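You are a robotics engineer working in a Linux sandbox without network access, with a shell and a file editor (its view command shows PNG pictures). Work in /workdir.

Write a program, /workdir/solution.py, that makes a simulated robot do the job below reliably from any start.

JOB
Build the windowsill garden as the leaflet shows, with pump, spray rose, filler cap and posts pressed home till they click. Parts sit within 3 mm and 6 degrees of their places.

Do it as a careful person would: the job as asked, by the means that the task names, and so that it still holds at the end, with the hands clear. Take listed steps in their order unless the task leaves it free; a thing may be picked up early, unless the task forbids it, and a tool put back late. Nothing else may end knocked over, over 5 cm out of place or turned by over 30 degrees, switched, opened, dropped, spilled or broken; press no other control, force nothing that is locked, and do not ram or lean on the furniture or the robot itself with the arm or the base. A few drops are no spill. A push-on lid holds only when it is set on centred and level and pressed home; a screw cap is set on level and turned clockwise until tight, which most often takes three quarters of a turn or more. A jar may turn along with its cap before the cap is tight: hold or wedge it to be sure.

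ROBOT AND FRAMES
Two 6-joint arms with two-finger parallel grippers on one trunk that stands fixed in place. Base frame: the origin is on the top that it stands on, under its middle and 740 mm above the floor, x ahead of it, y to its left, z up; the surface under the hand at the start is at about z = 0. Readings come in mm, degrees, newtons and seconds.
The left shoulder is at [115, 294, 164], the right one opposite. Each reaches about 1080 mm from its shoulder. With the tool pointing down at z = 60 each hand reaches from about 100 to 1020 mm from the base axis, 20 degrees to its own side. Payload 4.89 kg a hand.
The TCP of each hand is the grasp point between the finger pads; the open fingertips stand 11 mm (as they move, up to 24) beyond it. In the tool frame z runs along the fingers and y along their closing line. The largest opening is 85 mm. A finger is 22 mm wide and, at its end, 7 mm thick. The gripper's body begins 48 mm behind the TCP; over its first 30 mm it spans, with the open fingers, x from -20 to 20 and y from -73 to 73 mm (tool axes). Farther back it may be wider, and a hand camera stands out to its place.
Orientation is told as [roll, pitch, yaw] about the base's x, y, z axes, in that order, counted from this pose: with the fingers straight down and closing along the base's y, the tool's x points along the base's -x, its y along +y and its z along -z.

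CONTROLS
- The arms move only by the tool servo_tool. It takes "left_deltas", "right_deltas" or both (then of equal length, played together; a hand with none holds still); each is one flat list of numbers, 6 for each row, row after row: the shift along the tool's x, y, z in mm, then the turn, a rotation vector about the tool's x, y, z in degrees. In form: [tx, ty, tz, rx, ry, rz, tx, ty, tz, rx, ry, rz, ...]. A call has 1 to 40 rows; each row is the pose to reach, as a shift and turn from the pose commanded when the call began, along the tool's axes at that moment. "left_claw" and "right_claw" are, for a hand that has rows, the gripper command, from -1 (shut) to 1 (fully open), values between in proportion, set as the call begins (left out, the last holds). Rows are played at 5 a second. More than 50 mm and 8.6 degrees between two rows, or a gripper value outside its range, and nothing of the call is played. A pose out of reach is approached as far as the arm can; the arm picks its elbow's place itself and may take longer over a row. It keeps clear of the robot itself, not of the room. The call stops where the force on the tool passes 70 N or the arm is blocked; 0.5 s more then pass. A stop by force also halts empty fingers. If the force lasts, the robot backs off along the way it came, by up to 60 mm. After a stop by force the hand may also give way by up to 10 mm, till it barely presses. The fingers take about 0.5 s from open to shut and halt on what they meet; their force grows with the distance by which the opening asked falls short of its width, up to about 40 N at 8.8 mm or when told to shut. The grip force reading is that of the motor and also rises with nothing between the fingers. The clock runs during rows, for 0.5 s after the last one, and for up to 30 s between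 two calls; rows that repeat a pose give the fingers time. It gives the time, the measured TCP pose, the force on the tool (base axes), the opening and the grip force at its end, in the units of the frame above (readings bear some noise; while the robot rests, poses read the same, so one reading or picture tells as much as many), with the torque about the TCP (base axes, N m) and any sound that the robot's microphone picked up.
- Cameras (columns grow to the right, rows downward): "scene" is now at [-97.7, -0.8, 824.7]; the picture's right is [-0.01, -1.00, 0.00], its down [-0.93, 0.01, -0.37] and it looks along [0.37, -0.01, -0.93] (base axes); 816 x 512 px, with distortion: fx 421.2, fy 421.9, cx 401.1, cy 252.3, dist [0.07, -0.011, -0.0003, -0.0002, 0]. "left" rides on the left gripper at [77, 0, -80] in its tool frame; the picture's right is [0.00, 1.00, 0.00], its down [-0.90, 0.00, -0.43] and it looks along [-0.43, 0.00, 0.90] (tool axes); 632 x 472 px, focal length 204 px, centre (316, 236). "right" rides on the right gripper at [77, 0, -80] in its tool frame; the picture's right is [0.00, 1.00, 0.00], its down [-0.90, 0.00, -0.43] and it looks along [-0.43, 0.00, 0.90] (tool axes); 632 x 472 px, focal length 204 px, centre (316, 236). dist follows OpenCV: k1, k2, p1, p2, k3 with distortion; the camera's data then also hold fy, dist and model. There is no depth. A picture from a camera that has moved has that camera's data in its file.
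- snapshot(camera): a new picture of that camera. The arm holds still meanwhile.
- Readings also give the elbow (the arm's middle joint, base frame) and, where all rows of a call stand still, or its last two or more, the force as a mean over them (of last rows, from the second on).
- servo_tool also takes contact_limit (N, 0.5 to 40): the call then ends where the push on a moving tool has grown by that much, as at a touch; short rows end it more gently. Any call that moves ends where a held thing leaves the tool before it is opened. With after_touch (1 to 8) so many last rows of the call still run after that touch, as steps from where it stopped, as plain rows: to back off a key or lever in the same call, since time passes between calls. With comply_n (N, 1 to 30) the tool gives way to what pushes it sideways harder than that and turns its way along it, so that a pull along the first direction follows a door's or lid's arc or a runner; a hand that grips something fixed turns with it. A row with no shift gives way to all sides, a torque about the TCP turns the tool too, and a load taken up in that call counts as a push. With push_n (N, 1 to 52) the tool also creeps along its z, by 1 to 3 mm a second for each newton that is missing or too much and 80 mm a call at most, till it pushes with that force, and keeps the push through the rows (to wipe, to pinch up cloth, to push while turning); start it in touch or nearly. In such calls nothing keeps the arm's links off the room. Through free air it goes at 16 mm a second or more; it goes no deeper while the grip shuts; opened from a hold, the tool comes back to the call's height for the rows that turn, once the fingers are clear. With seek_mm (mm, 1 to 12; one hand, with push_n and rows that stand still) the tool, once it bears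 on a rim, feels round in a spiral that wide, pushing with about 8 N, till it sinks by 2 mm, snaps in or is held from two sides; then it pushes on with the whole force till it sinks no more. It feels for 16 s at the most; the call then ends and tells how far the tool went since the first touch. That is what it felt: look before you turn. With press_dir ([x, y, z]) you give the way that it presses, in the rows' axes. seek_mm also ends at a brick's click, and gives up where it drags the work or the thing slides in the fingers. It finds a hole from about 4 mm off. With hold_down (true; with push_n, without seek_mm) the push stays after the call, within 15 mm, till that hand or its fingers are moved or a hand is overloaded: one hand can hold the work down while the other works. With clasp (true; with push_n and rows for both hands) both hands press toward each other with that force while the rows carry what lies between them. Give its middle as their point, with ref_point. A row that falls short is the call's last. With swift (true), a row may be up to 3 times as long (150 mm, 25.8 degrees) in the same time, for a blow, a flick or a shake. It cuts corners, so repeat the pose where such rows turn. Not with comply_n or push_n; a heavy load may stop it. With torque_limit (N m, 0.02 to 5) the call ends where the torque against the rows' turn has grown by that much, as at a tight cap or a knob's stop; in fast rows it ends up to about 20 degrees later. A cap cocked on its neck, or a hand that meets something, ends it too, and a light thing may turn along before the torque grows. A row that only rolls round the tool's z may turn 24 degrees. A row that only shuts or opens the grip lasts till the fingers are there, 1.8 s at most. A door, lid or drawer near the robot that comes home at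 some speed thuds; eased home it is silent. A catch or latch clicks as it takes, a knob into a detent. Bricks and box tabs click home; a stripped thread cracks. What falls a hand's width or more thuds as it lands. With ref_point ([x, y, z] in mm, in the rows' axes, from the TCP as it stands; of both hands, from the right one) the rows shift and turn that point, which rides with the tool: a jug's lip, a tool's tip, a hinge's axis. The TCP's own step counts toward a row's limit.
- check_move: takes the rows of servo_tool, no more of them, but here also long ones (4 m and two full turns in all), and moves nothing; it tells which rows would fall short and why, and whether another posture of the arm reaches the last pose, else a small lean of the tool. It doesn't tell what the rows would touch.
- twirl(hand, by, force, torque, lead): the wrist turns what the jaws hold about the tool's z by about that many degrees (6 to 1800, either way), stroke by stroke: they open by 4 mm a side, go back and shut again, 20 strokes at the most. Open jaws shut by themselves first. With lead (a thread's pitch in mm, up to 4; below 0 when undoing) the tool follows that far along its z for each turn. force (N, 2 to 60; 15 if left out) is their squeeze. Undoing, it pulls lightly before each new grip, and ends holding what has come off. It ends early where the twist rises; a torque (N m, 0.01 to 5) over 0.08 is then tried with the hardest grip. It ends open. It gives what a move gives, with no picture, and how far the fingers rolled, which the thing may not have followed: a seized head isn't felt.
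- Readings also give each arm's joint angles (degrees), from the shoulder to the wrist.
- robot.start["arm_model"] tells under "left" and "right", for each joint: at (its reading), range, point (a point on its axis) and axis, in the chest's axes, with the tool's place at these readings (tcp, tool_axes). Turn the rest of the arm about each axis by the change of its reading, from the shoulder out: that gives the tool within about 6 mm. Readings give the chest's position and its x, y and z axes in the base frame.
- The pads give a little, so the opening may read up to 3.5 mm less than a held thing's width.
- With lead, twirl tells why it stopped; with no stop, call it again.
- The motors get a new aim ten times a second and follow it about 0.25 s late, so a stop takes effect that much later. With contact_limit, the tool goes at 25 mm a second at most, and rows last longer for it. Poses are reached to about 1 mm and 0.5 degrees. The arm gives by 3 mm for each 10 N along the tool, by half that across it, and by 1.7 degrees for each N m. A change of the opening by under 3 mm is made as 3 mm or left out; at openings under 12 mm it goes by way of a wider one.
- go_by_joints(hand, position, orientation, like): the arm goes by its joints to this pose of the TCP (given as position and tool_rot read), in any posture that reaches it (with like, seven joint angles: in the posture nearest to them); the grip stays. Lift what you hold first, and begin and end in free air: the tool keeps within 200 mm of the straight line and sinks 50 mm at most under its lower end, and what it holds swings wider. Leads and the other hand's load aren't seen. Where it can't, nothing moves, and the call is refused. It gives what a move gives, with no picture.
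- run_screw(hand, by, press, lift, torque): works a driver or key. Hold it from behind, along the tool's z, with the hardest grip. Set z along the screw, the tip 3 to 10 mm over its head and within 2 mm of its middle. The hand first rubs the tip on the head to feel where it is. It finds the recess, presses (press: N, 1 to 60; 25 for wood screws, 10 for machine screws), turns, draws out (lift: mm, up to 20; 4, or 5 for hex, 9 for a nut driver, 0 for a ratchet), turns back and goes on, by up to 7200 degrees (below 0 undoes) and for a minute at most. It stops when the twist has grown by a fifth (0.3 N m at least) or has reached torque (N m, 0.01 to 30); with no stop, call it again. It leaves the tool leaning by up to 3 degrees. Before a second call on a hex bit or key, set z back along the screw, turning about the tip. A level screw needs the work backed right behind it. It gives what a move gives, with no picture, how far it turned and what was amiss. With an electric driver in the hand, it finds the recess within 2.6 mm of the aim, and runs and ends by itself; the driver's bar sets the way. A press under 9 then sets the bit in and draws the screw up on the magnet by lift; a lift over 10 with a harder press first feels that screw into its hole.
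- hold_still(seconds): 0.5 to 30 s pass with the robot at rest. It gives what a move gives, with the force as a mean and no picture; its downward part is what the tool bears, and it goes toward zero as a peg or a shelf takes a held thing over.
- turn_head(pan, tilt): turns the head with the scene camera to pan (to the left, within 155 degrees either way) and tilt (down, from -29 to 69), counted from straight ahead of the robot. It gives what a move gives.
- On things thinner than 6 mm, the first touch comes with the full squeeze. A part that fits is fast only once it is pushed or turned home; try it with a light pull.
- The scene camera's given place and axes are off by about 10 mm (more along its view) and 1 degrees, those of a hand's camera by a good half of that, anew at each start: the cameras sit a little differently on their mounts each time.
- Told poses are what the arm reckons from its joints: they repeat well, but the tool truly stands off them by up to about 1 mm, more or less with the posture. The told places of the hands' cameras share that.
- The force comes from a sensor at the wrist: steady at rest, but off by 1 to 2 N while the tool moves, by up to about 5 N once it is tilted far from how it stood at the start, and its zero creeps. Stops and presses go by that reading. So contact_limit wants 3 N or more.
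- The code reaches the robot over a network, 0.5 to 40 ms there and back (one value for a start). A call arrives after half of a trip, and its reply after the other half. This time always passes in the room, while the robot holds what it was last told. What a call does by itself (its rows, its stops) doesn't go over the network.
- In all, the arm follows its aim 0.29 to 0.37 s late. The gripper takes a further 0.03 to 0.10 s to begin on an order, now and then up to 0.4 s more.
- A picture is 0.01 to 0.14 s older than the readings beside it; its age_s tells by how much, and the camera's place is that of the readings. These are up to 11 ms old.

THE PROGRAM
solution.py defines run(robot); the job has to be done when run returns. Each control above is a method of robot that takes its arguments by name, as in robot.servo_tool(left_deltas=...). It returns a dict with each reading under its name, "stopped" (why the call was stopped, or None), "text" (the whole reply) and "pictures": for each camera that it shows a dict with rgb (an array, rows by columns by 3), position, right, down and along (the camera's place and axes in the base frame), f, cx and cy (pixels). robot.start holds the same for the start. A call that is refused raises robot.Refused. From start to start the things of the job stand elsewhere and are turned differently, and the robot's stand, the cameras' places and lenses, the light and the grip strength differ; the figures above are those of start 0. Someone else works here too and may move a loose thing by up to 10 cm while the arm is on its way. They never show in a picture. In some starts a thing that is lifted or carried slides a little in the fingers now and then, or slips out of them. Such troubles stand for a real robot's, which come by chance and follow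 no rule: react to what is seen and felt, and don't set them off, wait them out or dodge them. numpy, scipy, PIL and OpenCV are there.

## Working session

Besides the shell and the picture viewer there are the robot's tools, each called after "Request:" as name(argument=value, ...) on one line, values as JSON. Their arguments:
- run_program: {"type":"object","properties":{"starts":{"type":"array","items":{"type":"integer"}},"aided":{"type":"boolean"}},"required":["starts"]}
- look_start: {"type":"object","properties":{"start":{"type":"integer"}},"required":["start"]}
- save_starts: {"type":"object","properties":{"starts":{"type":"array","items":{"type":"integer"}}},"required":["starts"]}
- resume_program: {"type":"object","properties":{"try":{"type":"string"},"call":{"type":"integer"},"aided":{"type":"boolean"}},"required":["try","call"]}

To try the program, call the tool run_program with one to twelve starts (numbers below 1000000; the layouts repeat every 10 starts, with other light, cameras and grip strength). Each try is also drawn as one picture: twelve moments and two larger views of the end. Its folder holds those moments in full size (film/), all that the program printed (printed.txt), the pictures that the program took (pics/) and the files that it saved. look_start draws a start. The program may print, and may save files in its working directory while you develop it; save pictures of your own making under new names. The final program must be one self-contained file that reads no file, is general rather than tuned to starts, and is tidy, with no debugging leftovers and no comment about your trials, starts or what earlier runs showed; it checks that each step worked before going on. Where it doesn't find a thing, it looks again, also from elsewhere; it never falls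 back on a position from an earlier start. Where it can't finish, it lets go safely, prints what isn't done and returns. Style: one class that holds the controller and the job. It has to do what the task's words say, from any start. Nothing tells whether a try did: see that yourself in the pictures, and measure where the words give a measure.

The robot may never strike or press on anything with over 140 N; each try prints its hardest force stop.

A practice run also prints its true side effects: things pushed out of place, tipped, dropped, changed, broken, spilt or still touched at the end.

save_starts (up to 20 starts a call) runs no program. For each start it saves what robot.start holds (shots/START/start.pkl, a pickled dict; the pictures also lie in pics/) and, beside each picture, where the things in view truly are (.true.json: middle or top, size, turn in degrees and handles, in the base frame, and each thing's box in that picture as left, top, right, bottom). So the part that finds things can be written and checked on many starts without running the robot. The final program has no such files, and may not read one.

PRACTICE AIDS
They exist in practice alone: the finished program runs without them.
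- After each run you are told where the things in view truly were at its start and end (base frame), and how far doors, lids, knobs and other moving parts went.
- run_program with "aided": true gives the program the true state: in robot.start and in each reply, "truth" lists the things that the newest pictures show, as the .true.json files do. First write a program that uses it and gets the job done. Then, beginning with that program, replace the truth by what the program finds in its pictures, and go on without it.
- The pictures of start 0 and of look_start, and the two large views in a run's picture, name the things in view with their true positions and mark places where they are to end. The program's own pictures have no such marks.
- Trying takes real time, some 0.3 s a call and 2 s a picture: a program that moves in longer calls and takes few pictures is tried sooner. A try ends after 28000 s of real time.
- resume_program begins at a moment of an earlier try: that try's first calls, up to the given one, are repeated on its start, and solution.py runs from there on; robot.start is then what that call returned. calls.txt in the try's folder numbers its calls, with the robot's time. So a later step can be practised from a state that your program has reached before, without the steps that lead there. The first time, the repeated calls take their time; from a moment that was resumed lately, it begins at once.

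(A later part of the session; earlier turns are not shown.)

```bash
cd /workdir && cat src/10_class* src/20_arm* src/30_motion*
```

```text
class GardenBuilder:
    def __init__(self, robot):
        self.robot = robot
        self.state = robot.start
        self.aim = {hand: self.tool(hand) for hand in HANDS}
        self.random = np.random.default_rng(0)
        self.mount = {hand: np.eye(4) for hand in HANDS}
        self.table_tone = {}
        self.things = []
        self.ghosts = []
        self.carried = None
        self.heard = ''
        self.views = []
        self.sought = []
        self.table = self.tank = None

    # ------------------------------------------------------------------ arm model

    @staticmethod
    def mirror(hand):
        return np.diag([1.0, 1.0 if hand == 'right' else -1.0, 1.0, 1.0])

    def links(self, hand, joints):
        """The poses of shoulder, upper arm, forearm, wrist and tool for a stack of joint angles."""
        q = np.atleast_2d(joints).T
        shoulder = shift(*SHOULDER) @ turn('z', q[0])
        upper = shoulder @ turn('y', q[1])
        fore = upper @ shift(z=UPPER_ARM) @ turn('y', q[2])
        wrist = fore @ shift(0, WRIST_SIDE, FOREARM) @ turn('y', -q[3])
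        tool = wrist @ shift(WRIST_LINK) @ turn('x', 90 - q[4]) @ turn('z', -q[5]) @ DOWNWARD @ shift(z=HAND_LENGTH)
        side = self.mirror(hand)
        return [side @ shoulder, side @ upper, side @ fore, side @ wrist, side @ tool @ side]

    def postures(self, hand, poses):
        """The joint angles that put the tool at each pose; NaN where it is out of reach."""
        side = self.mirror(hand)
        poses = side @ np.reshape(poses, (-1, 4, 4)) @ side
        centre = poses[:, :3, 3] - HAND_LENGTH * poses[:, :3, 2] - SHOULDER
        with np.errstate(invalid='ignore'):
            radial = np.sqrt(centre[:, 0] ** 2 + centre[:, 1] ** 2 - WRIST_SIDE ** 2)
            pan = np.degrees(np.arctan2(centre[:, 1], centre[:, 0]) - np.arctan2(WRIST_SIDE, radial))
            rest = turn('z', -pan) @ poses @ DOWNWARD
            pitch = np.arctan2(rest[:, 0, 2], rest[:, 2, 2])
            out, up = radial - WRIST_LINK * np.cos(pitch), centre[:, 2] + WRIST_LINK * np.sin(pitch)
            elbow = np.arccos((out ** 2 + up ** 2 - UPPER_ARM ** 2 - FOREARM ** 2) / (2 * UPPER_ARM * FOREARM))
            lift = np.arctan2(out, up) - np.arctan2(FOREARM * np.sin(elbow), UPPER_ARM + FOREARM * np.cos(elbow))
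            joints = np.degrees(np.stack([np.radians(wrap(pan)), lift, elbow, lift + elbow - pitch,
                                          np.arccos(np.clip(-rest[:, 1, 2], -1, 1)),
                                          -np.arctan2(rest[:, 1, 0], rest[:, 1, 1])], 1))
            joints[~((joints >= JOINT_LOW) & (joints <= JOINT_HIGH)).all(1) | (radial < 40)] = np.nan
        return joints

    @staticmethod
    def hand_balls(opening):
        """Balls that cover the fingers, the gripper's body and the camera, in the tool frame."""
        tip, inner = fingertip(opening), opening / 2
        finger = np.r_[balls([-7.5, inner + 3.5, tip - 3.5], [7.5, inner + 3.5, tip - 3.5], 3.8, 3),
                       balls([-4.5, inner + 6.5, tip - 13], [-4.5, inner + 6.5, tip - 35], 7, 3),
                       balls([4.5, inner + 6.5, tip - 13], [4.5, inner + 6.5, tip - 35], 7, 3),
                       [[0, inner + 16, tip - 54, 16], [0, 52, -72, 21], [0, 18, -72, 24]]]
        body = np.r_[balls([0, 0, -115], [0, 0, -185], 42, 3), [[-42, 0, -105, 28], [81, 0, -100, 22], [52, 0, -114, 14]]]
        return np.r_[finger, finger * [1, -1, 1, 1], body]

    def arm_balls(self, hand, joints, opening, load=None):
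        """Centres and radii of the balls that cover shoulder, upper arm, forearm, wrist and hand."""
        covers = [np.r_[balls([0, 0, -90], [0, 0, 0], 66, 3), balls([0, 50, 0], [0, 150, 0], 62, 3)],
                  np.r_[balls([0, 138, 60], [0, 138, 365], 52, 7), balls([0, 25, 425], [0, 145, 425], 60, 3)],
                  np.r_[[[0, 7, 55, 54]], balls([0, 7, 105], [0, 7, 345], 43, 6)],
                  np.r_[balls([0, -140, 0], [0, -45, 0], 43, 3), balls([-20, 0, 0], [105, 0, 0], 44, 4)],
                  np.r_[self.hand_balls(opening), balls([0, 0, -220], [0, 0, -260], 43, 2)]]
        if load is not None:
            covers[-1] = np.r_[covers[-1], load]
        return [(carry(link, cover[:, :3]), cover[:, 3]) for link, cover in zip(self.links(hand, joints), covers)]

    def clearance(self, hand, joints, blocks, opening=FULL_OPENING, load=None, floor=0.0, beside=PARKED):
        """The least gap to the blocks, the floor and the robot itself, for each set of joint angles.

        beside is the posture of the other arm.
        """
        shoulder, upper, fore, wrist, tool = self.arm_balls(hand, joints, opening, load)
        others = self.arm_balls(self.other(hand), beside, FULL_OPENING)
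        centres = np.concatenate([part[0] for part in (upper, fore, wrist, tool)], 1)
        radii = np.concatenate([part[1] for part in (upper, fore, wrist, tool)])
        # The links get more room than the fingers.
        radii = radii + np.where(radii > 30, 10.0, 0.0)
        gaps = [(distance_to_blocks(centres, blocks).min(-1) - radii).min(-1),
                (distance_to_blocks(shoulder[0][:, -1], blocks) - shoulder[1][-1]).min(-1),
                (centres[..., 2] - radii).min(-1) - floor,
                gap_between(centres, radii, np.concatenate([part[0] for part in others], 1),
                            np.concatenate([part[1] for part in others])) - 15]
        for outer, inner in ((tool, fore), (tool, upper), (tool, shoulder), (wrist, upper), (wrist, shoulder),
                             (fore, shoulder)):
            gaps.append(gap_between(*outer, *inner) - 6)
        return np.min(gaps, 0)

    # ------------------------------------------------------------------ planning

    @staticmethod
    def between(start, end, step=2.0):
        count = int(np.abs((end - start) * JOINT_WEIGHT).max() / step) + 2
        return np.linspace(start, end, count)

    def plan(self, hand, start, goal, blocks, opening, load):
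        """Corner points of a clear way through joint space, or None."""
        def gaps(joints):
            return self.clearance(hand, joints, blocks, opening, load, PART_HEIGHT, self.joints(self.other(hand)))

        ends = gaps([start, goal])

        def free(a, b):
            way = self.between(a, b, 1.0)
            # Close to an end that lies in a narrow place, the way may be as narrow as that end.
            needed = np.full(len(way), TRAVEL_MARGIN)
            for end, gap in zip((start, goal), ends):
                needed = np.minimum(needed, gap - 0.5 + np.abs((way - end) * JOINT_WEIGHT).max(1))
            radial = UPPER_ARM * np.sin(np.radians(way[:, 1])) + FOREARM * np.sin(np.radians(way[:, 1] + way[:, 2]))
            if (radial + WRIST_LINK * np.cos(np.radians(way[:, 1] + way[:, 2] - way[:, 3]))).min() < 35:
                return False
            return all((gaps(way[k::4]) >= needed[k::4]).all() for k in range(min(4, len(way))))

        def raised(joints, height):
            """The posture with the tool at that height, drawn in toward the shoulder if need be."""
            pose = self.links(hand, joints)[-1][0]
            inward = carry(self.mirror(hand), [SHOULDER])[0, :2] - pose[:2, 3]
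            for drawn in (0, 40, 90, 160):
                lifted = shift(*(inward * drawn / norm(inward)), max(height - pose[2, 3], 0)) @ pose
                found = self.postures(hand, lifted)[0]
                if np.isfinite(found).all():
                    return found
            return joints

        for height in (-np.inf, 130, 170, 220, 280, 350, 430, 520):
            way = [start, raised(start, height), raised(goal, height), goal]
            if all(free(a, b) for a, b in zip(way, way[1:])):
                return self.straighten(way, free)
        trees = [[(start, None)], [(goal, None)]]
        for attempt in range(1500):
            aim = self.random.uniform(JOINT_LOW, JOINT_HIGH)
            aim[3:5] = np.clip([aim[1] + aim[2], 90] + self.random.normal(0, 25, 2), JOINT_LOW[3:5], JOINT_HIGH[3:5])
            for second, tree in enumerate(trees[::1 - 2 * (attempt % 2)]):
                spans = norm((np.array([node[0] for node in tree]) - aim) * JOINT_WEIGHT)
                near = int(spans.argmin())
                if not second:
                    aim = tree[near][0] + (aim - tree[near][0]) * min(1.0, self.random.uniform(5, 35) / spans[near])
                if not free(tree[near][0], aim):
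                    break
                tree.append((aim, near))
            else:
                halves = [[], []]
                for half, tree in zip(halves, trees):
                    index = len(tree) - 1
                    while index is not None:
                        half.append(tree[index][0])
                        index = tree[index][1]
                return self.straighten(halves[0][::-1] + halves[1][1:], free)
        return None

    @staticmethod
    def straighten(way, free):
        kept, index = [way[0]], 0
        while index < len(way) - 1:
            index = next(k for k in range(len(way) - 1, index, -1) if k == index + 1 or free(way[index], way[k]))
            kept.append(way[index])
        return kept

    # ------------------------------------------------------------------ readings and motion

    @staticmethod
    def other(hand):
        return 'left' if hand == 'right' else 'right'

    def tool(self, hand):
        pose = shift(*self.state[hand + '_position'])
        pose[:3, :3] = Rotation.from_euler('xyz', self.state[hand + '_tool_rot'], degrees=True).as_matrix()
        return pose @ DOWNWARD

    def joints(self, hand):
        return np.delete(np.array(self.state[hand + '_joint angles'], float), 2)

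    def opening(self, hand):
        return float(self.state[hand + '_finger_gap'])

    def force(self, hand):
        return np.array(self.state.get(hand + '_mean force', self.state[hand + '_ft_force']), float)

    def play(self, hand, poses, opening=None, **options):
        """Plays tool poses as the rows of servo_tool; tells why it was stopped, or None."""
        for first in range(0, len(poses), 40):
            some = poses[first:first + 40]
            rows = np.array([untwist(inverse(self.aim[hand]) @ pose) for pose in some])
            call = {hand + '_deltas': [round(float(value), 4) for value in rows.ravel()]}
            if opening is not None:
                call[hand + '_claw'] = float(np.clip(2 * opening / FULL_OPENING - 1, -1, 1))
            self.state = self.robot.servo_tool(**call, **options)
            self.heard += self.state.get('heard', '')
            stopped, error = self.state['stopped'], untwist(inverse(self.tool(hand)) @ some[-1])
            short = (norm(error[:3]) > 4 or norm(error[3:]) > 2) and norm(self.force(hand)) < 6
            self.aim[hand] = self.tool(hand) if stopped or short else some[-1]
            if stopped and 'left the tool' in stopped and self.carried:
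                raise InterruptedError(stopped)
            if stopped or short:
                return stopped or 'out of reach'
        return None

    def rest(self, hand):
        """Lets a hand come to rest in free air."""
        self.state = self.robot.hold_still(seconds=0.5)
        self.aim[hand] = self.tool(hand)

    def glide(self, hand, goal, step=20.0, **options):
        """Moves the tool along a straight line."""
        start = self.aim[hand]
        move = untwist(inverse(start) @ goal)
        count = int(max(norm(move[:3]) / step, norm(move[3:]) / 5.0)) + 1
        return self.play(hand, [start @ twist(move * k / count) for k in range(1, count + 1)] + [goal], **options)

    def set_opening(self, hand, opening):
        return self.play(hand, [self.aim[hand]] * 3, opening)

    def follow(self, hand, way, pace):
        """Moves along corner points in joint space, easing into each; pace is the longest row in mm."""
        rows = []
        for start, end in zip(way, way[1:]):
            joints = self.between(start, end, 0.5)
            poses = self.links(hand, joints)[-1]
            steps = np.array([untwist(inverse(a) @ b) for a, b in zip(poses, poses[1:])])
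            effort = np.max([norm(steps[:, :3]) / pace, norm(steps[:, 3:]) / 7.0,
                             np.abs(np.diff(joints, axis=0)).max(1) / 9.0], 0)
            done = np.r_[0, np.cumsum(effort)]
            speeds = np.r_[0.35, 0.7, np.ones(max(int(done[-1]) - 1, 0)), 0.7, 0.35]
            shares = np.interp(np.cumsum(speeds) / speeds.sum() * done[-1], done, np.linspace(0, 1, len(done)))
            rows += list(self.links(hand, start + shares[:, None] * (end - start))[-1])
        return self.play(hand, rows + rows[-1:])

    def travel(self, hand, goal, load=None):
        """Takes the tool to a pose on a way that is clear of all that is known."""
        target = self.postures(hand, goal)[0]
        for _ in range(3 if np.isfinite(target).all() else 0):
            way = self.plan(hand, self.joints(hand), target, self.obstacles(), self.opening(hand), load)
            if way is None:
                break
            stopped = self.follow(hand, way, 45.0 if load is None else 35.0)
            if not stopped:
                return True
        return False

    def parked(self, hand, posture=PARKED):
        return np.abs(self.joints(hand) - posture).max() < 3

    def park(self, hand, posture=PARKED):
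        return self.parked(hand, posture) or self.travel(hand, self.links(hand, posture)[-1][0])

    def rise(self, hand):
        """Lifts a hand straight out of surroundings that are not known yet."""
        pose = self.tool(hand)
        inward = carry(self.mirror(hand), [SHOULDER])[0, :2] - pose[:2, 3]
        drawn = inward * max(1 - 560 / norm(inward), 0)
        self.glide(hand, shift(z=max(340 - pose[2, 3], 0)) @ pose, 40)
        self.glide(hand, shift(*drawn, 470 - pose[2, 3]) @ pose, 40)
```

```bash
cd /workdir && cat src/40_vision* src/45_detect*
```

```text
    # ------------------------------------------------------------------ pictures and model fitting

    def make_view(self, hand, picture):
        axes = np.stack([picture[name] for name in ('right', 'down', 'along')], 1)
        told = shift(*picture['position'])
        told[:3, :3] = Rotation.from_matrix(axes).as_matrix()
        return SimpleNamespace(hand=hand, told=told, tool=self.tool(hand), opening=self.opening(hand),
                               joints={name: self.joints(name) for name in HANDS},
                               focal=np.array([picture['f'], picture.get('fy', picture['f'])]),
                               centre=np.array([picture['cx'], picture['cy']]) - 0.5,
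                               lens=np.array(picture.get('dist', np.zeros(5)), float),
                               rgb=np.array(picture['rgb']), maps={})

    def snap(self, hand):
        self.rest(hand)
        self.views.append(self.make_view(hand, self.robot.snapshot(camera=hand)['pictures'][hand]))
        return self.views[-1]

    def camera(self, view):
        return view.told @ self.mount[view.hand]

    def project(self, view, points, camera=None):
        """Pixel places of points; far outside the picture for those behind the camera."""
        camera = self.camera(view) if camera is None else camera
        local = (points - camera[:3, 3]) @ camera[:3, :3]
        flat = np.where(local[..., 2:] > 5, local[..., :2] / np.maximum(local[..., 2:], 5), 9.0)
        if view.lens.any():
            squared = np.minimum((flat ** 2).sum(-1, keepdims=True), 4.0)
            flat = flat * (1 + view.lens[0] * squared + view.lens[1] * squared ** 2)
        return flat * view.focal + view.centre

    @staticmethod
    def sample(image, pixels):
        """An image's values at pixel places of any array shape."""
        flat = np.reshape(pixels, (-1, 2)).astype(np.float32)
        padded = np.resize(flat, (len(flat) // 1024 + 1, 1024, 2))
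        values = cv2.remap(image, padded, None, cv2.INTER_LINEAR, borderMode=cv2.BORDER_REPLICATE)
        return values.reshape((-1,) + image.shape[2:])[:len(flat)].reshape(pixels.shape[:-1] + image.shape[2:])

    @staticmethod
    def contrast(view):
        """The picture as brightness and two stressed colour differences, smoothed."""
        if 'contrast' not in view.maps:
            mix = np.array([[0.33, 0.34, 0.33], [0.7, -0.7, 0.0], [0.3, 0.3, -0.6]], np.float32)
            view.maps['contrast'] = cv2.GaussianBlur(view.rgb.astype(np.float32) @ mix.T, (0, 0), 0.6)
        return view.maps['contrast']

    def unhidden(self, view):
        """The mask of the pixels that are clear of the hand's own fingers."""
        height, width = view.rgb.shape[:2]
        if 'fingers' not in view.maps:
            mask = np.zeros((height, width), np.uint8)
            mask[3:-3, 3:-3] = 1
            tip, inner = fingertip(view.opening), view.opening / 2
            pieces = [[(x, y, z) for x in (-12.5, 12.5) for y in (inner - 1.5, inner + 14) for z in (tip + 1.5, tip - 40)],
                      [(x, y, z) for x in (-20, 20) for y, z in ((inner - 2, tip - 38), (inner + 32, tip - 42),
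                                                                 (75, -75), (10, -70))],
                      [(x, y, z) for x in (-38, 38) for y in (0, 40) for z in (-72, -90)] + [(0, 0, -46), (0, 30, -46)]]
            for piece in pieces:
                for side in (-1, 1):
                    corners = self.project(view, carry(view.tool, np.multiply(piece, [1, side, 1])))
                    cv2.fillConvexPoly(mask, cv2.convexHull(corners.round().astype(np.int32)), 0)
            view.maps['fingers'] = mask
        return view.maps['fingers']

    def uncovered(self, view, pixels):
        return self.sample(self.unhidden(view), pixels) > 0

    @staticmethod
    def outline(form, eye):
        """The edges of a shape that can be seen from a point, both in the shape's own frame."""
        edges = [form.edges]
        for low_radius, bottom, high_radius, top in form.cones:
            slope = (high_radius - low_radius) / (top - bottom)
            cosine = (low_radius + slope * (eye[2] - bottom)) / max(norm(eye[:2]), 1e-6)
            if abs(cosine) < 0.9:
                for angle in np.arctan2(eye[1], eye[0]) + np.arccos(cosine) * np.array([-1, 1]):
                    out = np.array([np.cos(angle), np.sin(angle), 0])
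                    edges.append(line(low_radius * out + bottom * UP, high_radius * out + top * UP))
        edges = np.concatenate(edges)
        if form.hollow:
            return edges
        rays = eye - edges[:, :3]
        steps = np.r_[np.arange(2.0, 30, 2.0), np.arange(30.0, 150, 3.0)][:, None]
        depth = distance_to_blocks(edges[:, None, :3] + steps * (rays / norm(rays)[:, None])[:, None], form.blocks)
        return edges[depth.min(axis=(1, 2)) > -0.4]

    def in_sight(self, view, points, blocks):
        """Whether points lie in the picture with none of the blocks before them."""
        seen = self.uncovered(view, self.project(view, points))
        if len(blocks) and seen.any():
            eye = self.camera(view)[:3, 3]
            rays = points[seen][:, None] + np.linspace(0.02, 0.9, 28)[:, None] * (eye - points[seen])[:, None]
            near = distance_to_blocks(rays[::6], blocks).min(axis=(0, 1)) < 40
            if near.any():
                seen[seen] = distance_to_blocks(rays, blocks[near]).min(axis=(1, 2)) > 0.0
        return seen

    def match_edges(self, view, pose, form, reach, blocks=()):
        """Looks across each visible edge of a shape for the nearest strong edge in the picture."""
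        edges = self.outline(form, carry(inverse(pose), [self.camera(view)[:3, 3]])[0])
        edges = edges[self.in_sight(view, carry(pose, edges[:, :3]), blocks)]
        pixels = self.project(view, carry(pose, edges[:, :3]))
        along = self.project(view, carry(pose, edges[:, :3] + edges[:, 3:])) - pixels
        along /= np.maximum(norm(along), 1e-6)[:, None]
        across = along[:, ::-1] * [-1, 1]
        offsets = np.arange(-reach - 1.5, reach + 1.6, 0.5)
        places = (pixels[:, None, None] + across[:, None, None] * offsets[:, None, None]
                  + along[:, None, None] * np.array([-1.2, 0, 1.2])[:, None])
        profile = self.sample(self.contrast(view), places).mean(2)
        level = profile[..., 0].mean(1, keepdims=True) + 40
        strength = norm(profile[:, 2:] - profile[:, :-2]) / level
        before, here, after = strength[:, :-2], strength[:, 1:-1], strength[:, 2:]
        merit = np.where((here >= before) & (here > after), here / (here + 0.08), 0)
        merit = merit * np.exp(-0.5 * (offsets[2:-2] / (0.6 * reach + 0.3)) ** 2)
        rows, best = np.arange(len(edges)), merit.argmax(1)
        before, here, after = before[rows, best], here[rows, best], after[rows, best]
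        found = offsets[2:-2][best] + 0.25 * (after - before) / np.maximum(2 * here - before - after, 1e-6)
        weight = np.where(merit[rows, best] > 0, here ** 2 / (here ** 2 + 0.025 ** 2), 0)
        found = np.where(weight > 0, found, 0)
        return SimpleNamespace(view=view, points=edges[:, :3], pixels=pixels + across * found[:, None], across=across,
                               weight=weight, offset=found)

    def misfit(self, match, pose, camera=None, softness=0.6):
        """Weighted pixel distances to the matched edges, with large ones softened."""
        away = ((self.project(match.view, carry(pose, match.points), camera) - match.pixels) * match.across).sum(1)
        return np.sign(away) * np.sqrt(match.weight * np.log1p((away / softness) ** 2))

    def fit(self, views, pose, form, spread, reaches=(5, 3, 1.5), ignored=(), axes=None):
        """Fits a shape's pose to the pictures; also tells the share of its edges that the pictures bear out.

        spread is the doubt about each of the three shifts and turns, along the base's axes or the given ones.
        """
        frame = shift(*pose[:3, 3])
        if axes is not None:
            frame[:3, :3] = axes[:3, :3]
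        spread, local = np.array(spread, float), inverse(frame) @ pose
        free = np.eye(6)[spread > 0] * spread

        def posed(values):
            return frame @ twist(values @ free) @ local

        def matched(values, reach):
            return [self.match_edges(view, posed(values), form, reach, blocks) for view, blocks in zip(views, screens)]

        values, screens = np.zeros(len(free)), [self.screens(view, *ignored) for view in views]
        for reach in reaches:
            matches = matched(values, reach)
            values = least_squares(lambda trial: np.concatenate(
                [trial] + [self.misfit(match, posed(trial), None, 0.3 * reach) for match in matches]),
                values, max_nfev=12).x
        return posed(values), self.support(matched(values, 1.5))

    def edge_map(self, view, slack):
        """For eight directions, how much more of an edge lies within slack pixels than is usual nearby."""
        if ('edges', slack) not in view.maps:
            image = cv2.GaussianBlur(self.contrast(view), (0, 0), 0.55)
            level = cv2.blur(image[..., 0], (9, 9)) + 40
            dx, dy = (cv2.Sobel(image, cv2.CV_32F, a, 1 - a, scale=1 / 8) for a in (1, 0))
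            xx, xy, yy = (cv2.GaussianBlur((a * b).sum(-1), (0, 0), 0.7) for a, b in ((dx, dx), (dx, dy), (dy, dy)))
            disc = cv2.getStructuringElement(cv2.MORPH_ELLIPSE, (2 * slack + 1,) * 2)
            layers = []
            for angle in np.arange(8) * np.pi / 8:
                cos, sin = float(np.cos(angle)), float(np.sin(angle))
                along = np.sqrt(np.maximum(cos * cos * xx + 2 * cos * sin * xy + sin * sin * yy, 0))
                across = np.sqrt(np.maximum(xx + yy - along ** 2, 0))
                strength = np.maximum(across - 1.5 * along, 0) / level
                layer = cv2.dilate(strength / (strength + 0.015), disc)
                layers.append(layer - 0.7 * cv2.GaussianBlur(layer, (0, 0), 5 + slack))
            view.maps['edges', slack] = (np.array(layers) * 125).astype(np.int8)
        return view.maps['edges', slack]

    def edge_evidence(self, view, poses, edges, slack):
        """For each pose, the summed edge strength along the given edges and the number of them in the picture."""
        total, count = [], []
        layers = self.edge_map(view, slack)
        for first in range(0, len(poses), 4000):
            some = poses[first:first + 4000]
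            pixels = self.project(view, carry(some, edges[:, :3]))
            along = self.project(view, carry(some, edges[:, :3] + edges[:, 3:])) - pixels
            layer = np.rint(np.arctan2(along[..., 1], along[..., 0]) * 8 / np.pi).astype(int) % 8
            seen = self.uncovered(view, pixels)
            column, row = np.moveaxis(np.rint(pixels * seen[..., None]).astype(int), -1, 0)
            total.append((layers[layer, row, column] * seen).sum(1, dtype=float) / 125)
            count.append(seen.sum(1))
        return np.concatenate(total), np.concatenate(count)

    def rate(self, views, poses, edges, slack):
        total, count = np.sum([self.edge_evidence(view, poses, edges, slack) for view in views], 0)
        return total / (count + 0.7 * len(edges))

    def search(self, views, form, centre, reach, step, yaw_step, slack, by_colour=False):
        """The likeliest upright poses of a shape within reach (x, y, yaw) of a pose, best first."""
        def around(pose, halves, steps):
            axes = [np.arange(-int(half / by), int(half / by) + 1) * by for half, by in zip(halves, steps)]
            return pose @ flat_poses(*[axis.ravel() for axis in np.meshgrid(*axes)])

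        steps = np.array([step, step, yaw_step])
        poses = around(centre, reach, steps)
        if by_colour:
            spots = carry(poses, np.linspace(form.paint.min(0), form.paint.max(0), 7))
            colour = sum(self.sample(self.tint(view, form.colour), self.project(view, spots))
                         * self.uncovered(view, self.project(view, spots)).astype(np.float32) for view in views)
            poses = poses[np.argsort(-np.sqrt(colour).sum(1))[:8000]]
        rating, found = self.rate(views, poses, form.marks, slack), []
        for _ in range(6):
            best = poses[rating.argmax()]
            rating[(norm(poses[:, :2, 3] - best[:2, 3]) < 2.5 * step)
                   & (poses[:, :2, 0] @ best[:2, 0] > np.cos(np.radians(2.5 * yaw_step)))] = -1
            fine = around(best, steps, steps / 3)
            fine_rating = self.rate(views, fine, form.marks, slack - 2)
            found.append((fine_rating.max(), fine[fine_rating.argmax()]))
        return [pose for _, pose in sorted(found, key=lambda one: -one[0])]

    def calibrate(self, views, things, reaches):
        """Fits both cameras' mounts and the places of upright things to the same pictures."""
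        scale = np.array([6.0, 6.0, 10.0, 0.8, 0.8, 0.8])
        for reach in reaches:
            matches = [(index, self.match_edges(view, thing.pose, SHAPES[thing.kind], reach, self.screens(view, thing)))
                       for index, thing in enumerate(things) for view in views]

            def unpack(values):
                return ({hand: twist(part * scale) for hand, part in zip(HANDS, values[:12].reshape(2, 6))},
                        [thing.pose @ flat_poses(*part) for thing, part in zip(things, values[12:].reshape(-1, 3))])

            def misfits(values):
                mounts, poses = unpack(values)
                return np.concatenate([values[:12], values[12:] / 20] + [
                    self.misfit(match, poses[index], match.view.told @ mounts[match.view.hand], 0.3 * reach)
                    for index, match in matches if len(match.points)])

            start = np.concatenate([untwist(self.mount[hand]) / scale for hand in HANDS] + [np.zeros(3 * len(things))])
            self.mount, poses = unpack(least_squares(misfits, start, max_nfev=8).x)
            for thing, pose in zip(things, poses):
                thing.pose = pose
        for view in views:
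            view.maps.pop('fingers', None)
        return {hand: self.support([match for _, match in matches if match.view.hand == hand]) for hand in HANDS}

    @staticmethod
    def support(matches):
        """The share of the matched edges that lie where they were looked for."""
        shares = np.concatenate([[]] + [match.weight * np.exp(-0.5 * match.offset ** 2) for match in matches])
        return shares.sum() / (len(shares) + 3)


    # ------------------------------------------------------------------ finding things

    def balance(self, views, table):
        """Takes the table's colour as each camera sees it."""
        grid = carry(table.pose, [(x, y, 0) for x in range(-600, 601, 40) for y in range(-440, 441, 40)])
        for hand in HANDS:
            seen = np.concatenate([self.sample(view.rgb, self.project(view, grid[self.in_sight(view, grid, ())]))
                                   for view in views if view.hand == hand])
            tone = np.log(seen[seen.max(1) < max(245, np.percentile(seen.max(1), 20))] + 12.0)
            self.table_tone[hand] = np.float32(np.median(tone - tone.mean(1, keepdims=True), 0))

    def tint(self, view, colour):
        """How much each pixel has of a colour; the step from the table to a thing of that colour is about 1."""
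        if colour not in view.maps:
            tones = np.log(cv2.GaussianBlur(view.rgb, (0, 0), 0.6) + np.float32(12)) - self.table_tone[view.hand]
            red, green, blue = np.moveaxis(tones, -1, 0)
            hues = red - green, blue - (red + green) / 2
            share = np.prod([np.clip(np.minimum(hue - low, high - hue) / 0.16 + 0.5, 0, 1)
                             for hue, (low, high) in zip(hues, COLOURS[colour])], 0)
            view.maps[colour] = np.uint8(50 * np.maximum(share * (5.6 - green) / 0.7 if colour == 'black' else share, 0))
        return view.maps[colour] / np.float32(50)

    def silhouette(self, view, pose, form):
        """Pixel places round the coloured part of a shape, and the outward directions there."""
        hulls = [cv2.convexHull(np.float32(self.project(view, carry(pose, piece))))[:, 0] for piece in form.pieces]
        found = []
        for hull in hulls:
            ring = np.r_[hull, hull[:1]]
            lengths = np.r_[0, np.cumsum(norm(np.diff(ring, axis=0)))]
            points = np.transpose([np.interp(np.arange(32) / 32 * lengths[-1], lengths, axis) for axis in ring.T])
            along = np.roll(points, -1, 0) - np.roll(points, 1, 0)
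            outward = along[:, ::-1] * [1, -1] / np.maximum(norm(along), 1e-6)[:, None]
            found += [np.r_[point, way] for point, way in zip(points, outward)
                      if all(cv2.pointPolygonTest(other, tuple(point + 1.5 * way), False) < 0 for other in hulls)]
        return np.hsplit(np.reshape(found, (-1, 4)), 2)

    def fill(self, view, pose, form, offsets=((0, 0, 0),)):
        """The share of a shape's outline at which its colour ends, for each of some small shifts."""
        points, outward = self.silhouette(view, pose, form)
        middle = carry(pose, [form.middle])
        points = points + (self.project(view, middle + offsets) - self.project(view, middle))[:, None]
        inner, outer, farther = (self.sample(self.tint(view, form.colour), points + reach * outward)
                                 for reach in (-1.7, 1.7, 4.5))
        seen = self.uncovered(view, points + 4.5 * outward)
        return (np.clip((inner - np.maximum(outer, farther)) / 0.45, 0, 1) * seen).sum(1) / (seen.sum(1) + 3)

    def witnesses(self, views, pose, form, *ignored):
        """The nearest few views that show most of a shape."""
        points = carry(pose, (form.paint[::len(form.paint) // 12 + 1] + form.middle) / 2 + UP)
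        ranges = [norm(self.camera(view)[:3, 3] - points.mean(0)) for view in views]
        found = [(distance, view) for distance, view in sorted(zip(ranges, views), key=lambda pair: pair[0])
                 if self.in_sight(view, points, self.screens(view, *ignored)).mean() > 0.6]
        return [view for distance, view in found[:4] if distance < 1.7 * found[0][0]]

    def settle(self, views, pose, form, *ignored, reaches=(4, 3, 2, 1.5)):
        """Fits a resting shape to the pictures; gives its pose and how well they bear it out."""
        spin = 0 if form.round and abs(pose[2, 2]) > 0.99 else 8
        pose, support = self.fit(views, pose, form, (6, 6, 0, 0, 0, spin), reaches, ignored)
        if form.colour is None:
            return pose, support
        return pose, (support + np.mean([self.fill(view, pose, form) for view in views])) / 2

    def hints(self, views, form, stance, places):
        """For places on the table, how much the pictures speak for a shape there."""
        middle, sizes = carry(stance, [form.middle])[0], np.ptp(form.paint, axis=0)
        compass = circle(1.0, 0)[::2, :2]
        total, weights = np.zeros(len(places)), np.full(len(places), 0.05)
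        for view in views:
            eye = self.camera(view)[:3, 3]
            ranges = norm(places + middle - eye)
            near = self.in_sight(view, places + middle, ()) & (ranges < 800)
            if not near.any():
                continue
            if form.colour:
                pixels = self.project(view, places[near] + middle)[:, None]
                inner, outer = (self.sample(self.tint(view, form.colour), pixels + compass * (
                    size * view.focal[0] / ranges[near])[:, None, None]).mean(1)
                    for size in (0.3 * sizes.min(), 0.9 * sizes.max()))
                values = np.clip(inner - outer, -0.3, 1.5)
            else:
                toward = np.degrees(np.arctan2(*(eye - places[near]).T[1::-1]))
                edges = self.outline(form, np.array([400.0, 0, 500]))[::2]
                poses = flat_poses(*places[near].T[:2], toward, places[0, 2])
                values = self.edge_evidence(view, poses, edges, 1 + (eye[2] < 350))[0] / len(edges)
            weight = np.minimum(350 / ranges[near], 1) ** 2
            total[near] += weight * values
            weights[near] += weight
        return total / weights

    def lay(self, views, form, stance, place):
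        """The few poses near a place in which a resting shape best meets the pictures."""
        offsets = np.array([shift(x, y) for x in range(-16, 17, 2) for y in range(-16, 17, 2)])
        found = []
        for yaw in [0] if form.round and abs(stance[2, 2]) > 0.99 else range(0, 360, 12):
            pose = flat_poses(*place[:2], yaw, place[2]) @ stance
            poses, rating = offsets @ pose, 0
            for view in views:
                eye = carry(inverse(pose), [self.camera(view)[:3, 3]])[0]
                edges = self.outline(form, eye)[::2]
                rating = rating + self.edge_evidence(view, poses, edges, 1 + (norm(eye) < 350))[0] / len(edges)
                if form.colour:
                    rating += self.fill(view, pose, form, offsets[:, :3, 3]) / 2
            found.append((rating.max(), poses[rating.argmax()]))
        return [pose for _, pose in sorted(found, key=lambda one: -one[0])[:4]]

    def identify(self, views, kind, stances, place):
        """Score, kind and pose of what best explains the pictures of a place: that part, or one that looks like it."""
        rivals = [(kind, stance) for stance in stances]
        rivals += [(RIVALS[kind], stance) for stance in SHAPES[RIVALS[kind]].stances[:2]] if kind in RIVALS else []
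        seeing = self.witnesses(views, shift(*place) @ stances[0], SHAPES[kind])
        found = [(score, name, pose) for name, stance in rivals if seeing
                 for first in self.lay(seeing, SHAPES[name], stance, place)
                 for pose, score in [self.settle(seeing, first, SHAPES[name])]]
        return max(found, key=lambda one: one[0], default=(0.0, kind, None))

    def sightings(self, views, kind, places, stances):
        """Score, kind and pose of what is seen at the places that most look like a kind of part."""
        form, found = SHAPES[kind], []
        rating = np.max([self.hints(views, form, stance, places) for stance in stances], 0)
        least = max(0.4 * rating.max(initial=0), 0.1 if form.colour else 0.04)
        while len(found) < 8 and rating.max(initial=0) > least:
            place = places[rating.argmax()]
            rating[norm(places - place) < 30] = 0
            found.append(self.identify(views, kind, stances, place))
        return [one for one in found if one[0] > 0.35]
```

```bash
cd /workdir && cat src/50_world* src/55_survey* src/60_grasp*
```

```text
    # ------------------------------------------------------------------ what is known of the surroundings

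    @staticmethod
    def blocks_of(kind, pose):
        """Upright blocks that cover a thing at a pose."""
        blocks = SHAPES[kind].blocks.copy()
        middles = carry(pose, np.c_[blocks[:, :2], blocks[:, 6:].mean(1)])
        half = np.c_[blocks[:, 3:5], (blocks[:, 7] - blocks[:, 6]) / 2]
        yaw = heading(pose)
        if tilt_of(pose) > 8:
            yaw = np.degrees(np.arctan2(pose[1, 2], pose[0, 2]))
            half[:, :2] += blocks[:, 5:6]
            half = half @ np.abs(turn('z', -yaw) @ pose)[:3, :3].T
            blocks[:, 5] = 0
        return np.c_[middles[:, :2], np.full(len(blocks), yaw), half[:, :2], blocks[:, 5],
                     middles[:, 2] - half[:, 2], middles[:, 2] + half[:, 2]]

    def solids(self, *ignored):
        kept = [thing for thing in self.things if not any(thing is other for other in ignored)]
        return np.concatenate([MAST] + [self.blocks_of(thing.kind, thing.pose) for thing in kept])

    def obstacles(self, *ignored):
        """Lost things still count where they were; until the table is found, so does all low space ahead."""
        if self.table is None:
            return np.r_[MAST, [block(1000, 0, 650, 1500, 0, 420)]]
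        return np.concatenate([self.solids(self.carried, *ignored)]
                              + [self.blocks_of(ghost.kind, ghost.pose) for ghost in self.ghosts])

    def screens(self, view, *ignored):
        """All that may hide something in a picture, the arms included."""
        if 'arms' not in view.maps:
            view.maps['arms'] = np.array([
                drum(0.9 * radius, z - 0.8 * radius, z + 0.8 * radius, x, y) for hand in HANDS
                for centres, radii in self.arm_balls(hand, view.joints[hand], FULL_OPENING)[:4 + (hand != view.hand)]
                for (x, y, z), radius in zip(centres[0], radii) if radius > 15])
        return np.r_[self.solids(*ignored), view.maps['arms']]

    def add(self, kind, pose):
        self.things.append(SimpleNamespace(kind=kind, form=SHAPES[kind], pose=pose, seat=None))
        if not self.missing(kind):
            self.ghosts = [ghost for ghost in self.ghosts if ghost.kind != kind]
        return self.things[-1]

    def lose(self, thing):
        self.things = [other for other in self.things if other is not thing]
        self.ghosts.append(thing)

    def all_of(self, kind):
        return [thing for thing in self.things if thing.kind == kind]

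    def free_places(self, step, gap, *ignored):
        """A grid of places on the table that keep a gap from all that is known."""
        places = carry(self.table.pose, [(x, y, 0) for x in range(-620, 621, step) for y in range(-470, 471, step)])
        blocks = np.r_[self.solids(*ignored), [drum(70, 0, 100, SHOULDER[0], side * SHOULDER[1]) for side in (-1, 1)]]
        blocks = blocks[blocks[:, 6] < 40]
        return np.concatenate([some[distance_to_blocks(some + 8 * UP, blocks).min(1) > gap]
                               for some in np.array_split(places, len(places) // 4000 + 1)])

    # ------------------------------------------------------------------ looking around

    def look_at(self, point, distance, hands=HANDS, ignored=()):
        """Takes a picture of a point from a side that it has not been seen from; None if there is no way to."""
        earlier = np.array([self.camera(view)[:3, 3] - point for view in self.views] + [1e4 * UP])
        earlier = earlier[norm(earlier) < 1.6 * distance]
        choices = []
        for hand in hands:
            yaw, pitch, stretch = (axis.ravel() for axis in np.meshgrid(np.arange(0, 360, 20), [-50, -25, 0, 20],
                                                                        [1.0, 1.3, 1.7]))
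            poses = turn('z', yaw) @ turn('y', pitch) @ DOWNWARD
            sights = poses[:, :3, :3] @ SIGHT
            eyes = point - sights * (distance * stretch)[:, None]
            poses[:, :3, 3] = eyes - poses[:, :3, :3] @ CAMERA
            joints = self.postures(hand, poses)
            for k in np.flatnonzero(np.isfinite(joints).all(1)):
                sameness = (-earlier @ sights[k] / norm(earlier)).max(initial=0.6)
                choices.append((np.abs((joints[k] - self.joints(hand)) * JOINT_WEIGHT).max() / 80 + 4 * stretch[k]
                                + abs(pitch[k]) / 60 + 8 * sameness + (not self.parked(self.other(hand))),
                                hand, poses[k], joints[k], eyes[k]))
        blocks, solids = self.obstacles(), self.solids(*ignored)
        for _, hand, pose, joints, eye in sorted(choices, key=lambda choice: choice[0])[:200]:
            if (distance_to_blocks(np.linspace(point, eye, 40)[3:], solids).min() > 3
                    and self.clearance(hand, joints, blocks, floor=PART_HEIGHT)[0] > TRAVEL_MARGIN + 5):
                self.park(self.other(hand))
                if self.travel(hand, pose):
                    return self.snap(hand)
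        return None

    def overview(self, turned):
        """Pictures all round from high up, with each hand in turn."""
        for hand in HANDS:
            self.park(self.other(hand))
            side = self.mirror(hand)
            for x, yaw, pitch in ((480, -75, 0), (480, 0, -22), (480, 80, 0), (400, 140, 8)):
                pose = shift(x, -150 - 2 * turned, 470) @ turn('z', yaw + turned) @ turn('y', pitch) @ DOWNWARD
                self.travel(hand, side @ pose @ side)
                self.snap(hand)

    def find_workplace(self):
        """Finds tank, deck, table and leaflet in the pictures so far, and sets the cameras right by them."""
        views, self.things, self.table = self.views, [], None
        self.mount = {hand: np.eye(4) for hand in HANDS}
        for kind in ('tank', 'deck'):
            self.add(kind, self.search(views, SHAPES[kind], shift(450, -50), (350, 560, 90), 16, 6, 4)[0])
        if min(self.calibrate(views, self.things, (8, 6, 4, 3, 2, 1.5)).values()) < 0.55:
            return False
        self.tank = self.things[0]
        # The tank stands toward the back of the table.
        poses = np.array([self.search(views, SHAPES['table'], self.tank.pose @ turn('z', flip) @ shift(y=-130),
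                                      (120, 100, 10), 15, 2, 4)[0] for flip in (0, 180)])
        self.table = self.add('table', poses[self.rate(views, poses, SHAPES['table'].marks, 2).argmax()])
        self.add('leaflet', self.search(views, SHAPES['leaflet'], self.table.pose @ shift(0, 200), (520, 200, 24),
                                        16, 6, 4)[0])
        self.calibrate(views, self.things, (4, 3, 2, 1.5))
        self.balance(views, self.table)
        return True

    def find_large(self, kind):
        """Finds the bar or the holder, looking from elsewhere as long as the pictures leave a doubt."""
        form = SHAPES[kind]
        for _ in range(8):
            poses = self.search(self.views, form, self.table.pose, (620, 470, 90), 14, 6 if form.colour else 10, 4,
                                form.colour is not None)
            seen = [(self.witnesses(self.views, pose, form), pose) for pose in poses]
            pose, score = max([self.settle(views, pose, form) for views, pose in seen if views] + [(None, 0)],
                              key=lambda one: one[1])
            if score > SURE:
                return self.add(kind, pose)
            self.look_at(self.least_seen(), 420)
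        return None

    def least_seen(self):
        """The middle of the free part of the table that the pictures so far show worst."""
        places = self.free_places(50, 15) + 20 * UP
        seen = sum(self.in_sight(view, places, self.screens(view)) * (300 / norm(places - self.camera(view)[:3, 3])) ** 3
                   for view in self.views) + sum(norm(places - point) < 150 for point in self.sought)
        want = (norm(places[:, None] - places) < 180) @ (1 / (0.15 + seen))
        self.sought.append(places[want.argmax()])
        return self.sought[-1]

    def missing(self, kind):
        return len(self.all_of(kind)) < SHAPES[kind].count

    def find_small(self, places, kinds, fallen):
        """Adds the missing parts that a close picture surely shows, and gives the places of doubtful sightings."""
        found = []
        for kind in filter(self.missing, kinds):
            stances = SHAPES[kind].stances if fallen else SHAPES[kind].stances[kind == 'pump':][:1]
            found += self.sightings(self.views, kind, places, stances)
        doubts = []
        for score, kind, pose in sorted(found, key=lambda one: -one[0]):
            middle = carry(pose, [SHAPES[kind].middle])[0]
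            taken = distance_to_blocks(middle, self.solids()).min() < 8 or any(norm(middle - other) < 25 for other in doubts)
            if self.missing(kind) and not taken:
                nearest = self.witnesses(self.views, pose, SHAPES[kind])[:1]
                if score > SURE and any(norm(self.camera(view)[:3, 3] - middle) < CLOSE for view in nearest):
                    self.add(kind, pose)
                elif len(doubts) < sum(SHAPES[kind].count - len(self.all_of(kind)) for kind in kinds):
                    doubts.append(middle)
        return doubts

    def hunt(self, kinds, fallen=False, rounds=12):
        """Looks at doubtful sightings and badly seen places until no part of these kinds is missing."""
        self.sought = []
        for _ in range(rounds):
            doubts = self.find_small(self.free_places(5, 6), kinds, fallen)
            if not any(map(self.missing, kinds)):
                return True
            doubts = doubts or [carry(ghost.pose, [ghost.form.middle])[0] for ghost in self.ghosts if ghost.kind in kinds]
            doubts = [point for point in doubts if sum(norm(point - other) < 30 for other in self.sought) < 3]
            known = len(self.views)
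            for point in sorted(doubts, key=lambda place: place[1]):
                if not any(norm(self.camera(view)[:3, 3] - point) < CLOSE - 30
                           and self.in_sight(view, point[None], self.screens(view))[0] for view in self.views[known:]):
                    self.look_at(point, 230)
            self.sought += doubts
            if not doubts:
                self.look_at(self.least_seen(), 330)
        return False

    def orient(self, thing, evidence):
        """Turns a thing's pose by half a turn if the pictures speak more for that."""
        thing.pose = max((thing.pose, thing.pose @ turn('z', 180)), key=evidence)

    def find_posts(self, holder):
        form = SHAPES['post']
        poses = [holder.pose @ shift(x, 0, 32 - POST_FOOT) for x in (-50, 0, 50)]
        fits = [self.settle(self.witnesses(self.views, pose, form), pose, form, reaches=(2, 1.5)) for pose in poses]
        for pose, _ in sorted(fits, key=lambda one: -one[1])[:2]:
            self.add('post', pose)

    def survey(self):
        """Finds everything on the table and calibrates the hand cameras on tank and deck."""
        for hand in HANDS:
            self.rise(hand)
        for turned in (0, 30, -30):
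            self.overview(turned)
            if self.find_workplace():
                break
        else:
            return False
        deck, holder = self.all_of('deck')[0], self.find_large('holder')
        if holder is None:
            return False
        self.find_posts(holder)
        for hand in HANDS[::-1]:
            for thing, height, count in ((self.tank, 50, 4), (deck, 15, 1)):
                for _ in range(count):
                    self.look_at(thing.pose[:3, 3] + height * UP, 220, [hand], [thing])
        self.orient(self.tank, lambda pose: sum(self.fill(view, pose, self.tank.form)[0] for view in self.views
                                                if carry(inverse(pose), [self.camera(view)[:3, 3]])[0, 1] < -120))
        self.orient(deck, lambda pose: self.support([self.match_edges(view, pose, DECK_FITTINGS, 1.5)
                                                     for view in self.witnesses(self.views, pose, deck.form, deck)]))
        self.calibrate(self.views, [self.tank, deck, holder], (3, 2, 1.5, 1.5))
        self.tank.seat = np.eye(4)
        self.find_large('bar')
        self.hunt(SMALL_PARTS)
        return True

    # ------------------------------------------------------------------ choosing grasps

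    @staticmethod
    def grasps(thing):
        """The ways to take a thing as it rests: its pose in the hand, the width, and the tool poses that give both."""
        pose, found = thing.pose, []
        for width, x, z, depth, axis in GRIPS[thing.kind]:
            if axis is not None and abs(pose[2, axis]) > 0.3:
                continue
            middle = carry(pose, [[x, 0, z]])[0]
            standing = axis is None and abs(pose[2, 2]) > 0.8
            closing = pose[:3, axis] if axis is not None else pose[:3, 1] if standing else np.cross(UP, pose[:3, 2])
            for flip in (0,) if standing else (0, 180):
                yaw = np.degrees(np.arctan2(closing[1], closing[0])) - 90 + flip
                for pitch in (0, 15, -15, 30, -30, 42, -42, 52, -52, 62, -62):
                    sunk = depth * np.cos(np.radians(pitch)) + 11 * abs(np.sin(np.radians(pitch))) + 2.5 - middle[2]
                    if sunk > depth + 3:
                        continue
                    tool = (shift(*middle + max(sunk, 0) * UP) @ turn('z', yaw) @ turn('y', pitch) @ DOWNWARD
                            @ shift(z=depth - fingertip(width)))
                    held = inverse(tool) @ pose
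                    if axis is None:
                        held = held @ turn('z', np.degrees(np.arctan2(-held[1, 0], held[1, 1])))
                    spins = np.arange(0, 360, 15) if standing else np.zeros(1)
                    found.append(SimpleNamespace(held=held, width=width, cost=abs(x) / 15 + max(sunk, 0) / 4,
                                                 tools=shift(*middle) @ turn('z', spins) @ shift(*-middle) @ tool))
        return found

    def effort(self, hand, tools, opening, blocks, beside):
        """How awkward each tool pose is to come down to; infinite where that can't be done."""
        costs = np.full(len(tools), np.inf)
        tilts = np.degrees(np.arccos(np.clip(-tools[:, 2, 2], -1, 1)))
        joints = [self.postures(hand, shift(z=height) @ tools) for height in (0, 30, 60, HOVER)]
        kept = np.flatnonzero(np.isfinite(joints).all((0, 2)) & (tilts < 66))
        gaps = np.full(len(tools), np.inf)
        for level, margin in zip(joints, (1.0, 2.0, 3.0, 5.0)):
            if len(kept):
                gap = self.clearance(hand, level[kept], blocks, opening, floor=-20.0, beside=beside)
                gaps[kept] = np.minimum(gaps[kept], gap)
                kept = kept[gap > margin]
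        if len(kept):
            room = np.minimum(joints[0] - JOINT_LOW, JOINT_HIGH - joints[0])[kept].min(1)
            low = self.clearance(hand, joints[0][kept], MAST, opening, beside=beside) < 1.0
            costs[kept] = np.where(low, np.inf, tilts[kept] / 12 + 16 / (gaps[kept] + 1) + 10 / (room + 4)
                                   + np.abs(joints[0][kept, 5]) / 300)
        return costs

    def spots(self, thing):
        """Free places near the tank where a thing can be set down for a new grip."""
        size = norm(thing.form.skin[:, :2]).max()
        places = self.free_places(40, size + 30, thing)
        blocks = self.solids(thing)
        room = distance_to_blocks(places + 20 * UP, blocks).min(1) - size
        headroom = distance_to_blocks(places + 130 * UP, blocks).min(1)
        reach = np.min([np.abs(norm(places - carry(self.mirror(hand), [SHOULDER])[0] * [1, 1, 0]) - 520)
                        for hand in HANDS], 0)
        rim = (np.array([625, 476]) - np.abs(carry(inverse(self.table.pose), places)[:, :2])).min(1) - size
        cost = (norm(places - self.tank.pose[:3, 3]) / 150 + reach / 150 + 200 / room + 200 / np.maximum(headroom, 1)
                + 100 / np.maximum(rim, 1) + 3 * (norm(places - thing.pose[:3, 3]) < 60))
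        chosen = []
        for place in places[cost.argsort()]:
            if len(chosen) < 5 and all(norm(place - other) > 100 for other in chosen):
                chosen.append(place)
        return chosen

    def destinations(self, thing, seat):
        """Groups of poses that a thing may be put in, each pose with a cost: its seat, or steps toward that."""
        groups = [] if seat is None else [(True, seat @ turn('z', np.arange(0, 360, SYMMETRY.get(thing.kind, 15))), 0.0)]
        flats = np.array([flat_poses(*place[:2], yaw) for place in self.spots(thing) for yaw in range(0, 360, 30)])
        if thing.kind != 'post' and len(flats):
            groups.append((False, flats, 7.0))
        if thing.pose[2, 2] < 0.8 and len(flats):
            # A lying thing is best stood up when its top points toward an arm.
            lying = thing.pose if thing.pose[2, 2] > -0.8 else thing.form.stances[1]
            ends = flats @ shift(*-carry(lying, [thing.form.middle])[0, :2]) @ lying
            toward = np.array([SHOULDER[0], 0]) + np.sign(ends[:, 1, 3:]) * [0, -SHOULDER[1]] - ends[:, :2, 3]
            groups.append((False, ends, 22 - 4 * (ends[:, :2, 2] * toward).sum(1) / norm(toward)))
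        return groups

    def choose(self, thing, seat):
        """The best way to bring a thing to its seat or a step nearer to that; None if there is none."""
        blocks, groups = self.obstacles(thing), self.destinations(thing, seat)
        best = SimpleNamespace(cost=np.inf)
        for beside, grasp, hand in product(PARKINGS, self.grasps(thing), HANDS):
            tilt = np.degrees(np.arccos(-grasp.tools[0, 2, 2]))
            start = grasp.cost + 3 * (beside is not PARKINGS[0]) + 0.5 * (not self.parked(self.other(hand)))
            if start + tilt / 12 + 1 > best.cost:
                continue
            picks = start + self.effort(hand, grasp.tools, grasp.width + PLAY, blocks, beside)
            for seated, ends, extra in groups:
                upright = -grasp.held[2, 2] > np.cos(np.radians(SEAT_TILT.get(thing.kind, 2)))
                if picks.min() + np.min(extra) + 1 < best.cost and (upright or not seated):
                    puts = extra + self.effort(hand, ends @ inverse(grasp.held), grasp.width + RELEASE, blocks, beside)
                    if picks.min() + puts.min() < best.cost:
                        best = SimpleNamespace(cost=picks.min() + puts.min(), hand=hand, beside=beside, seated=seated,
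                                               tool=grasp.tools[picks.argmin()], held=grasp.held, width=grasp.width,
                                               end=ends[puts.argmin()])
        return best if np.isfinite(best.cost) else None
```

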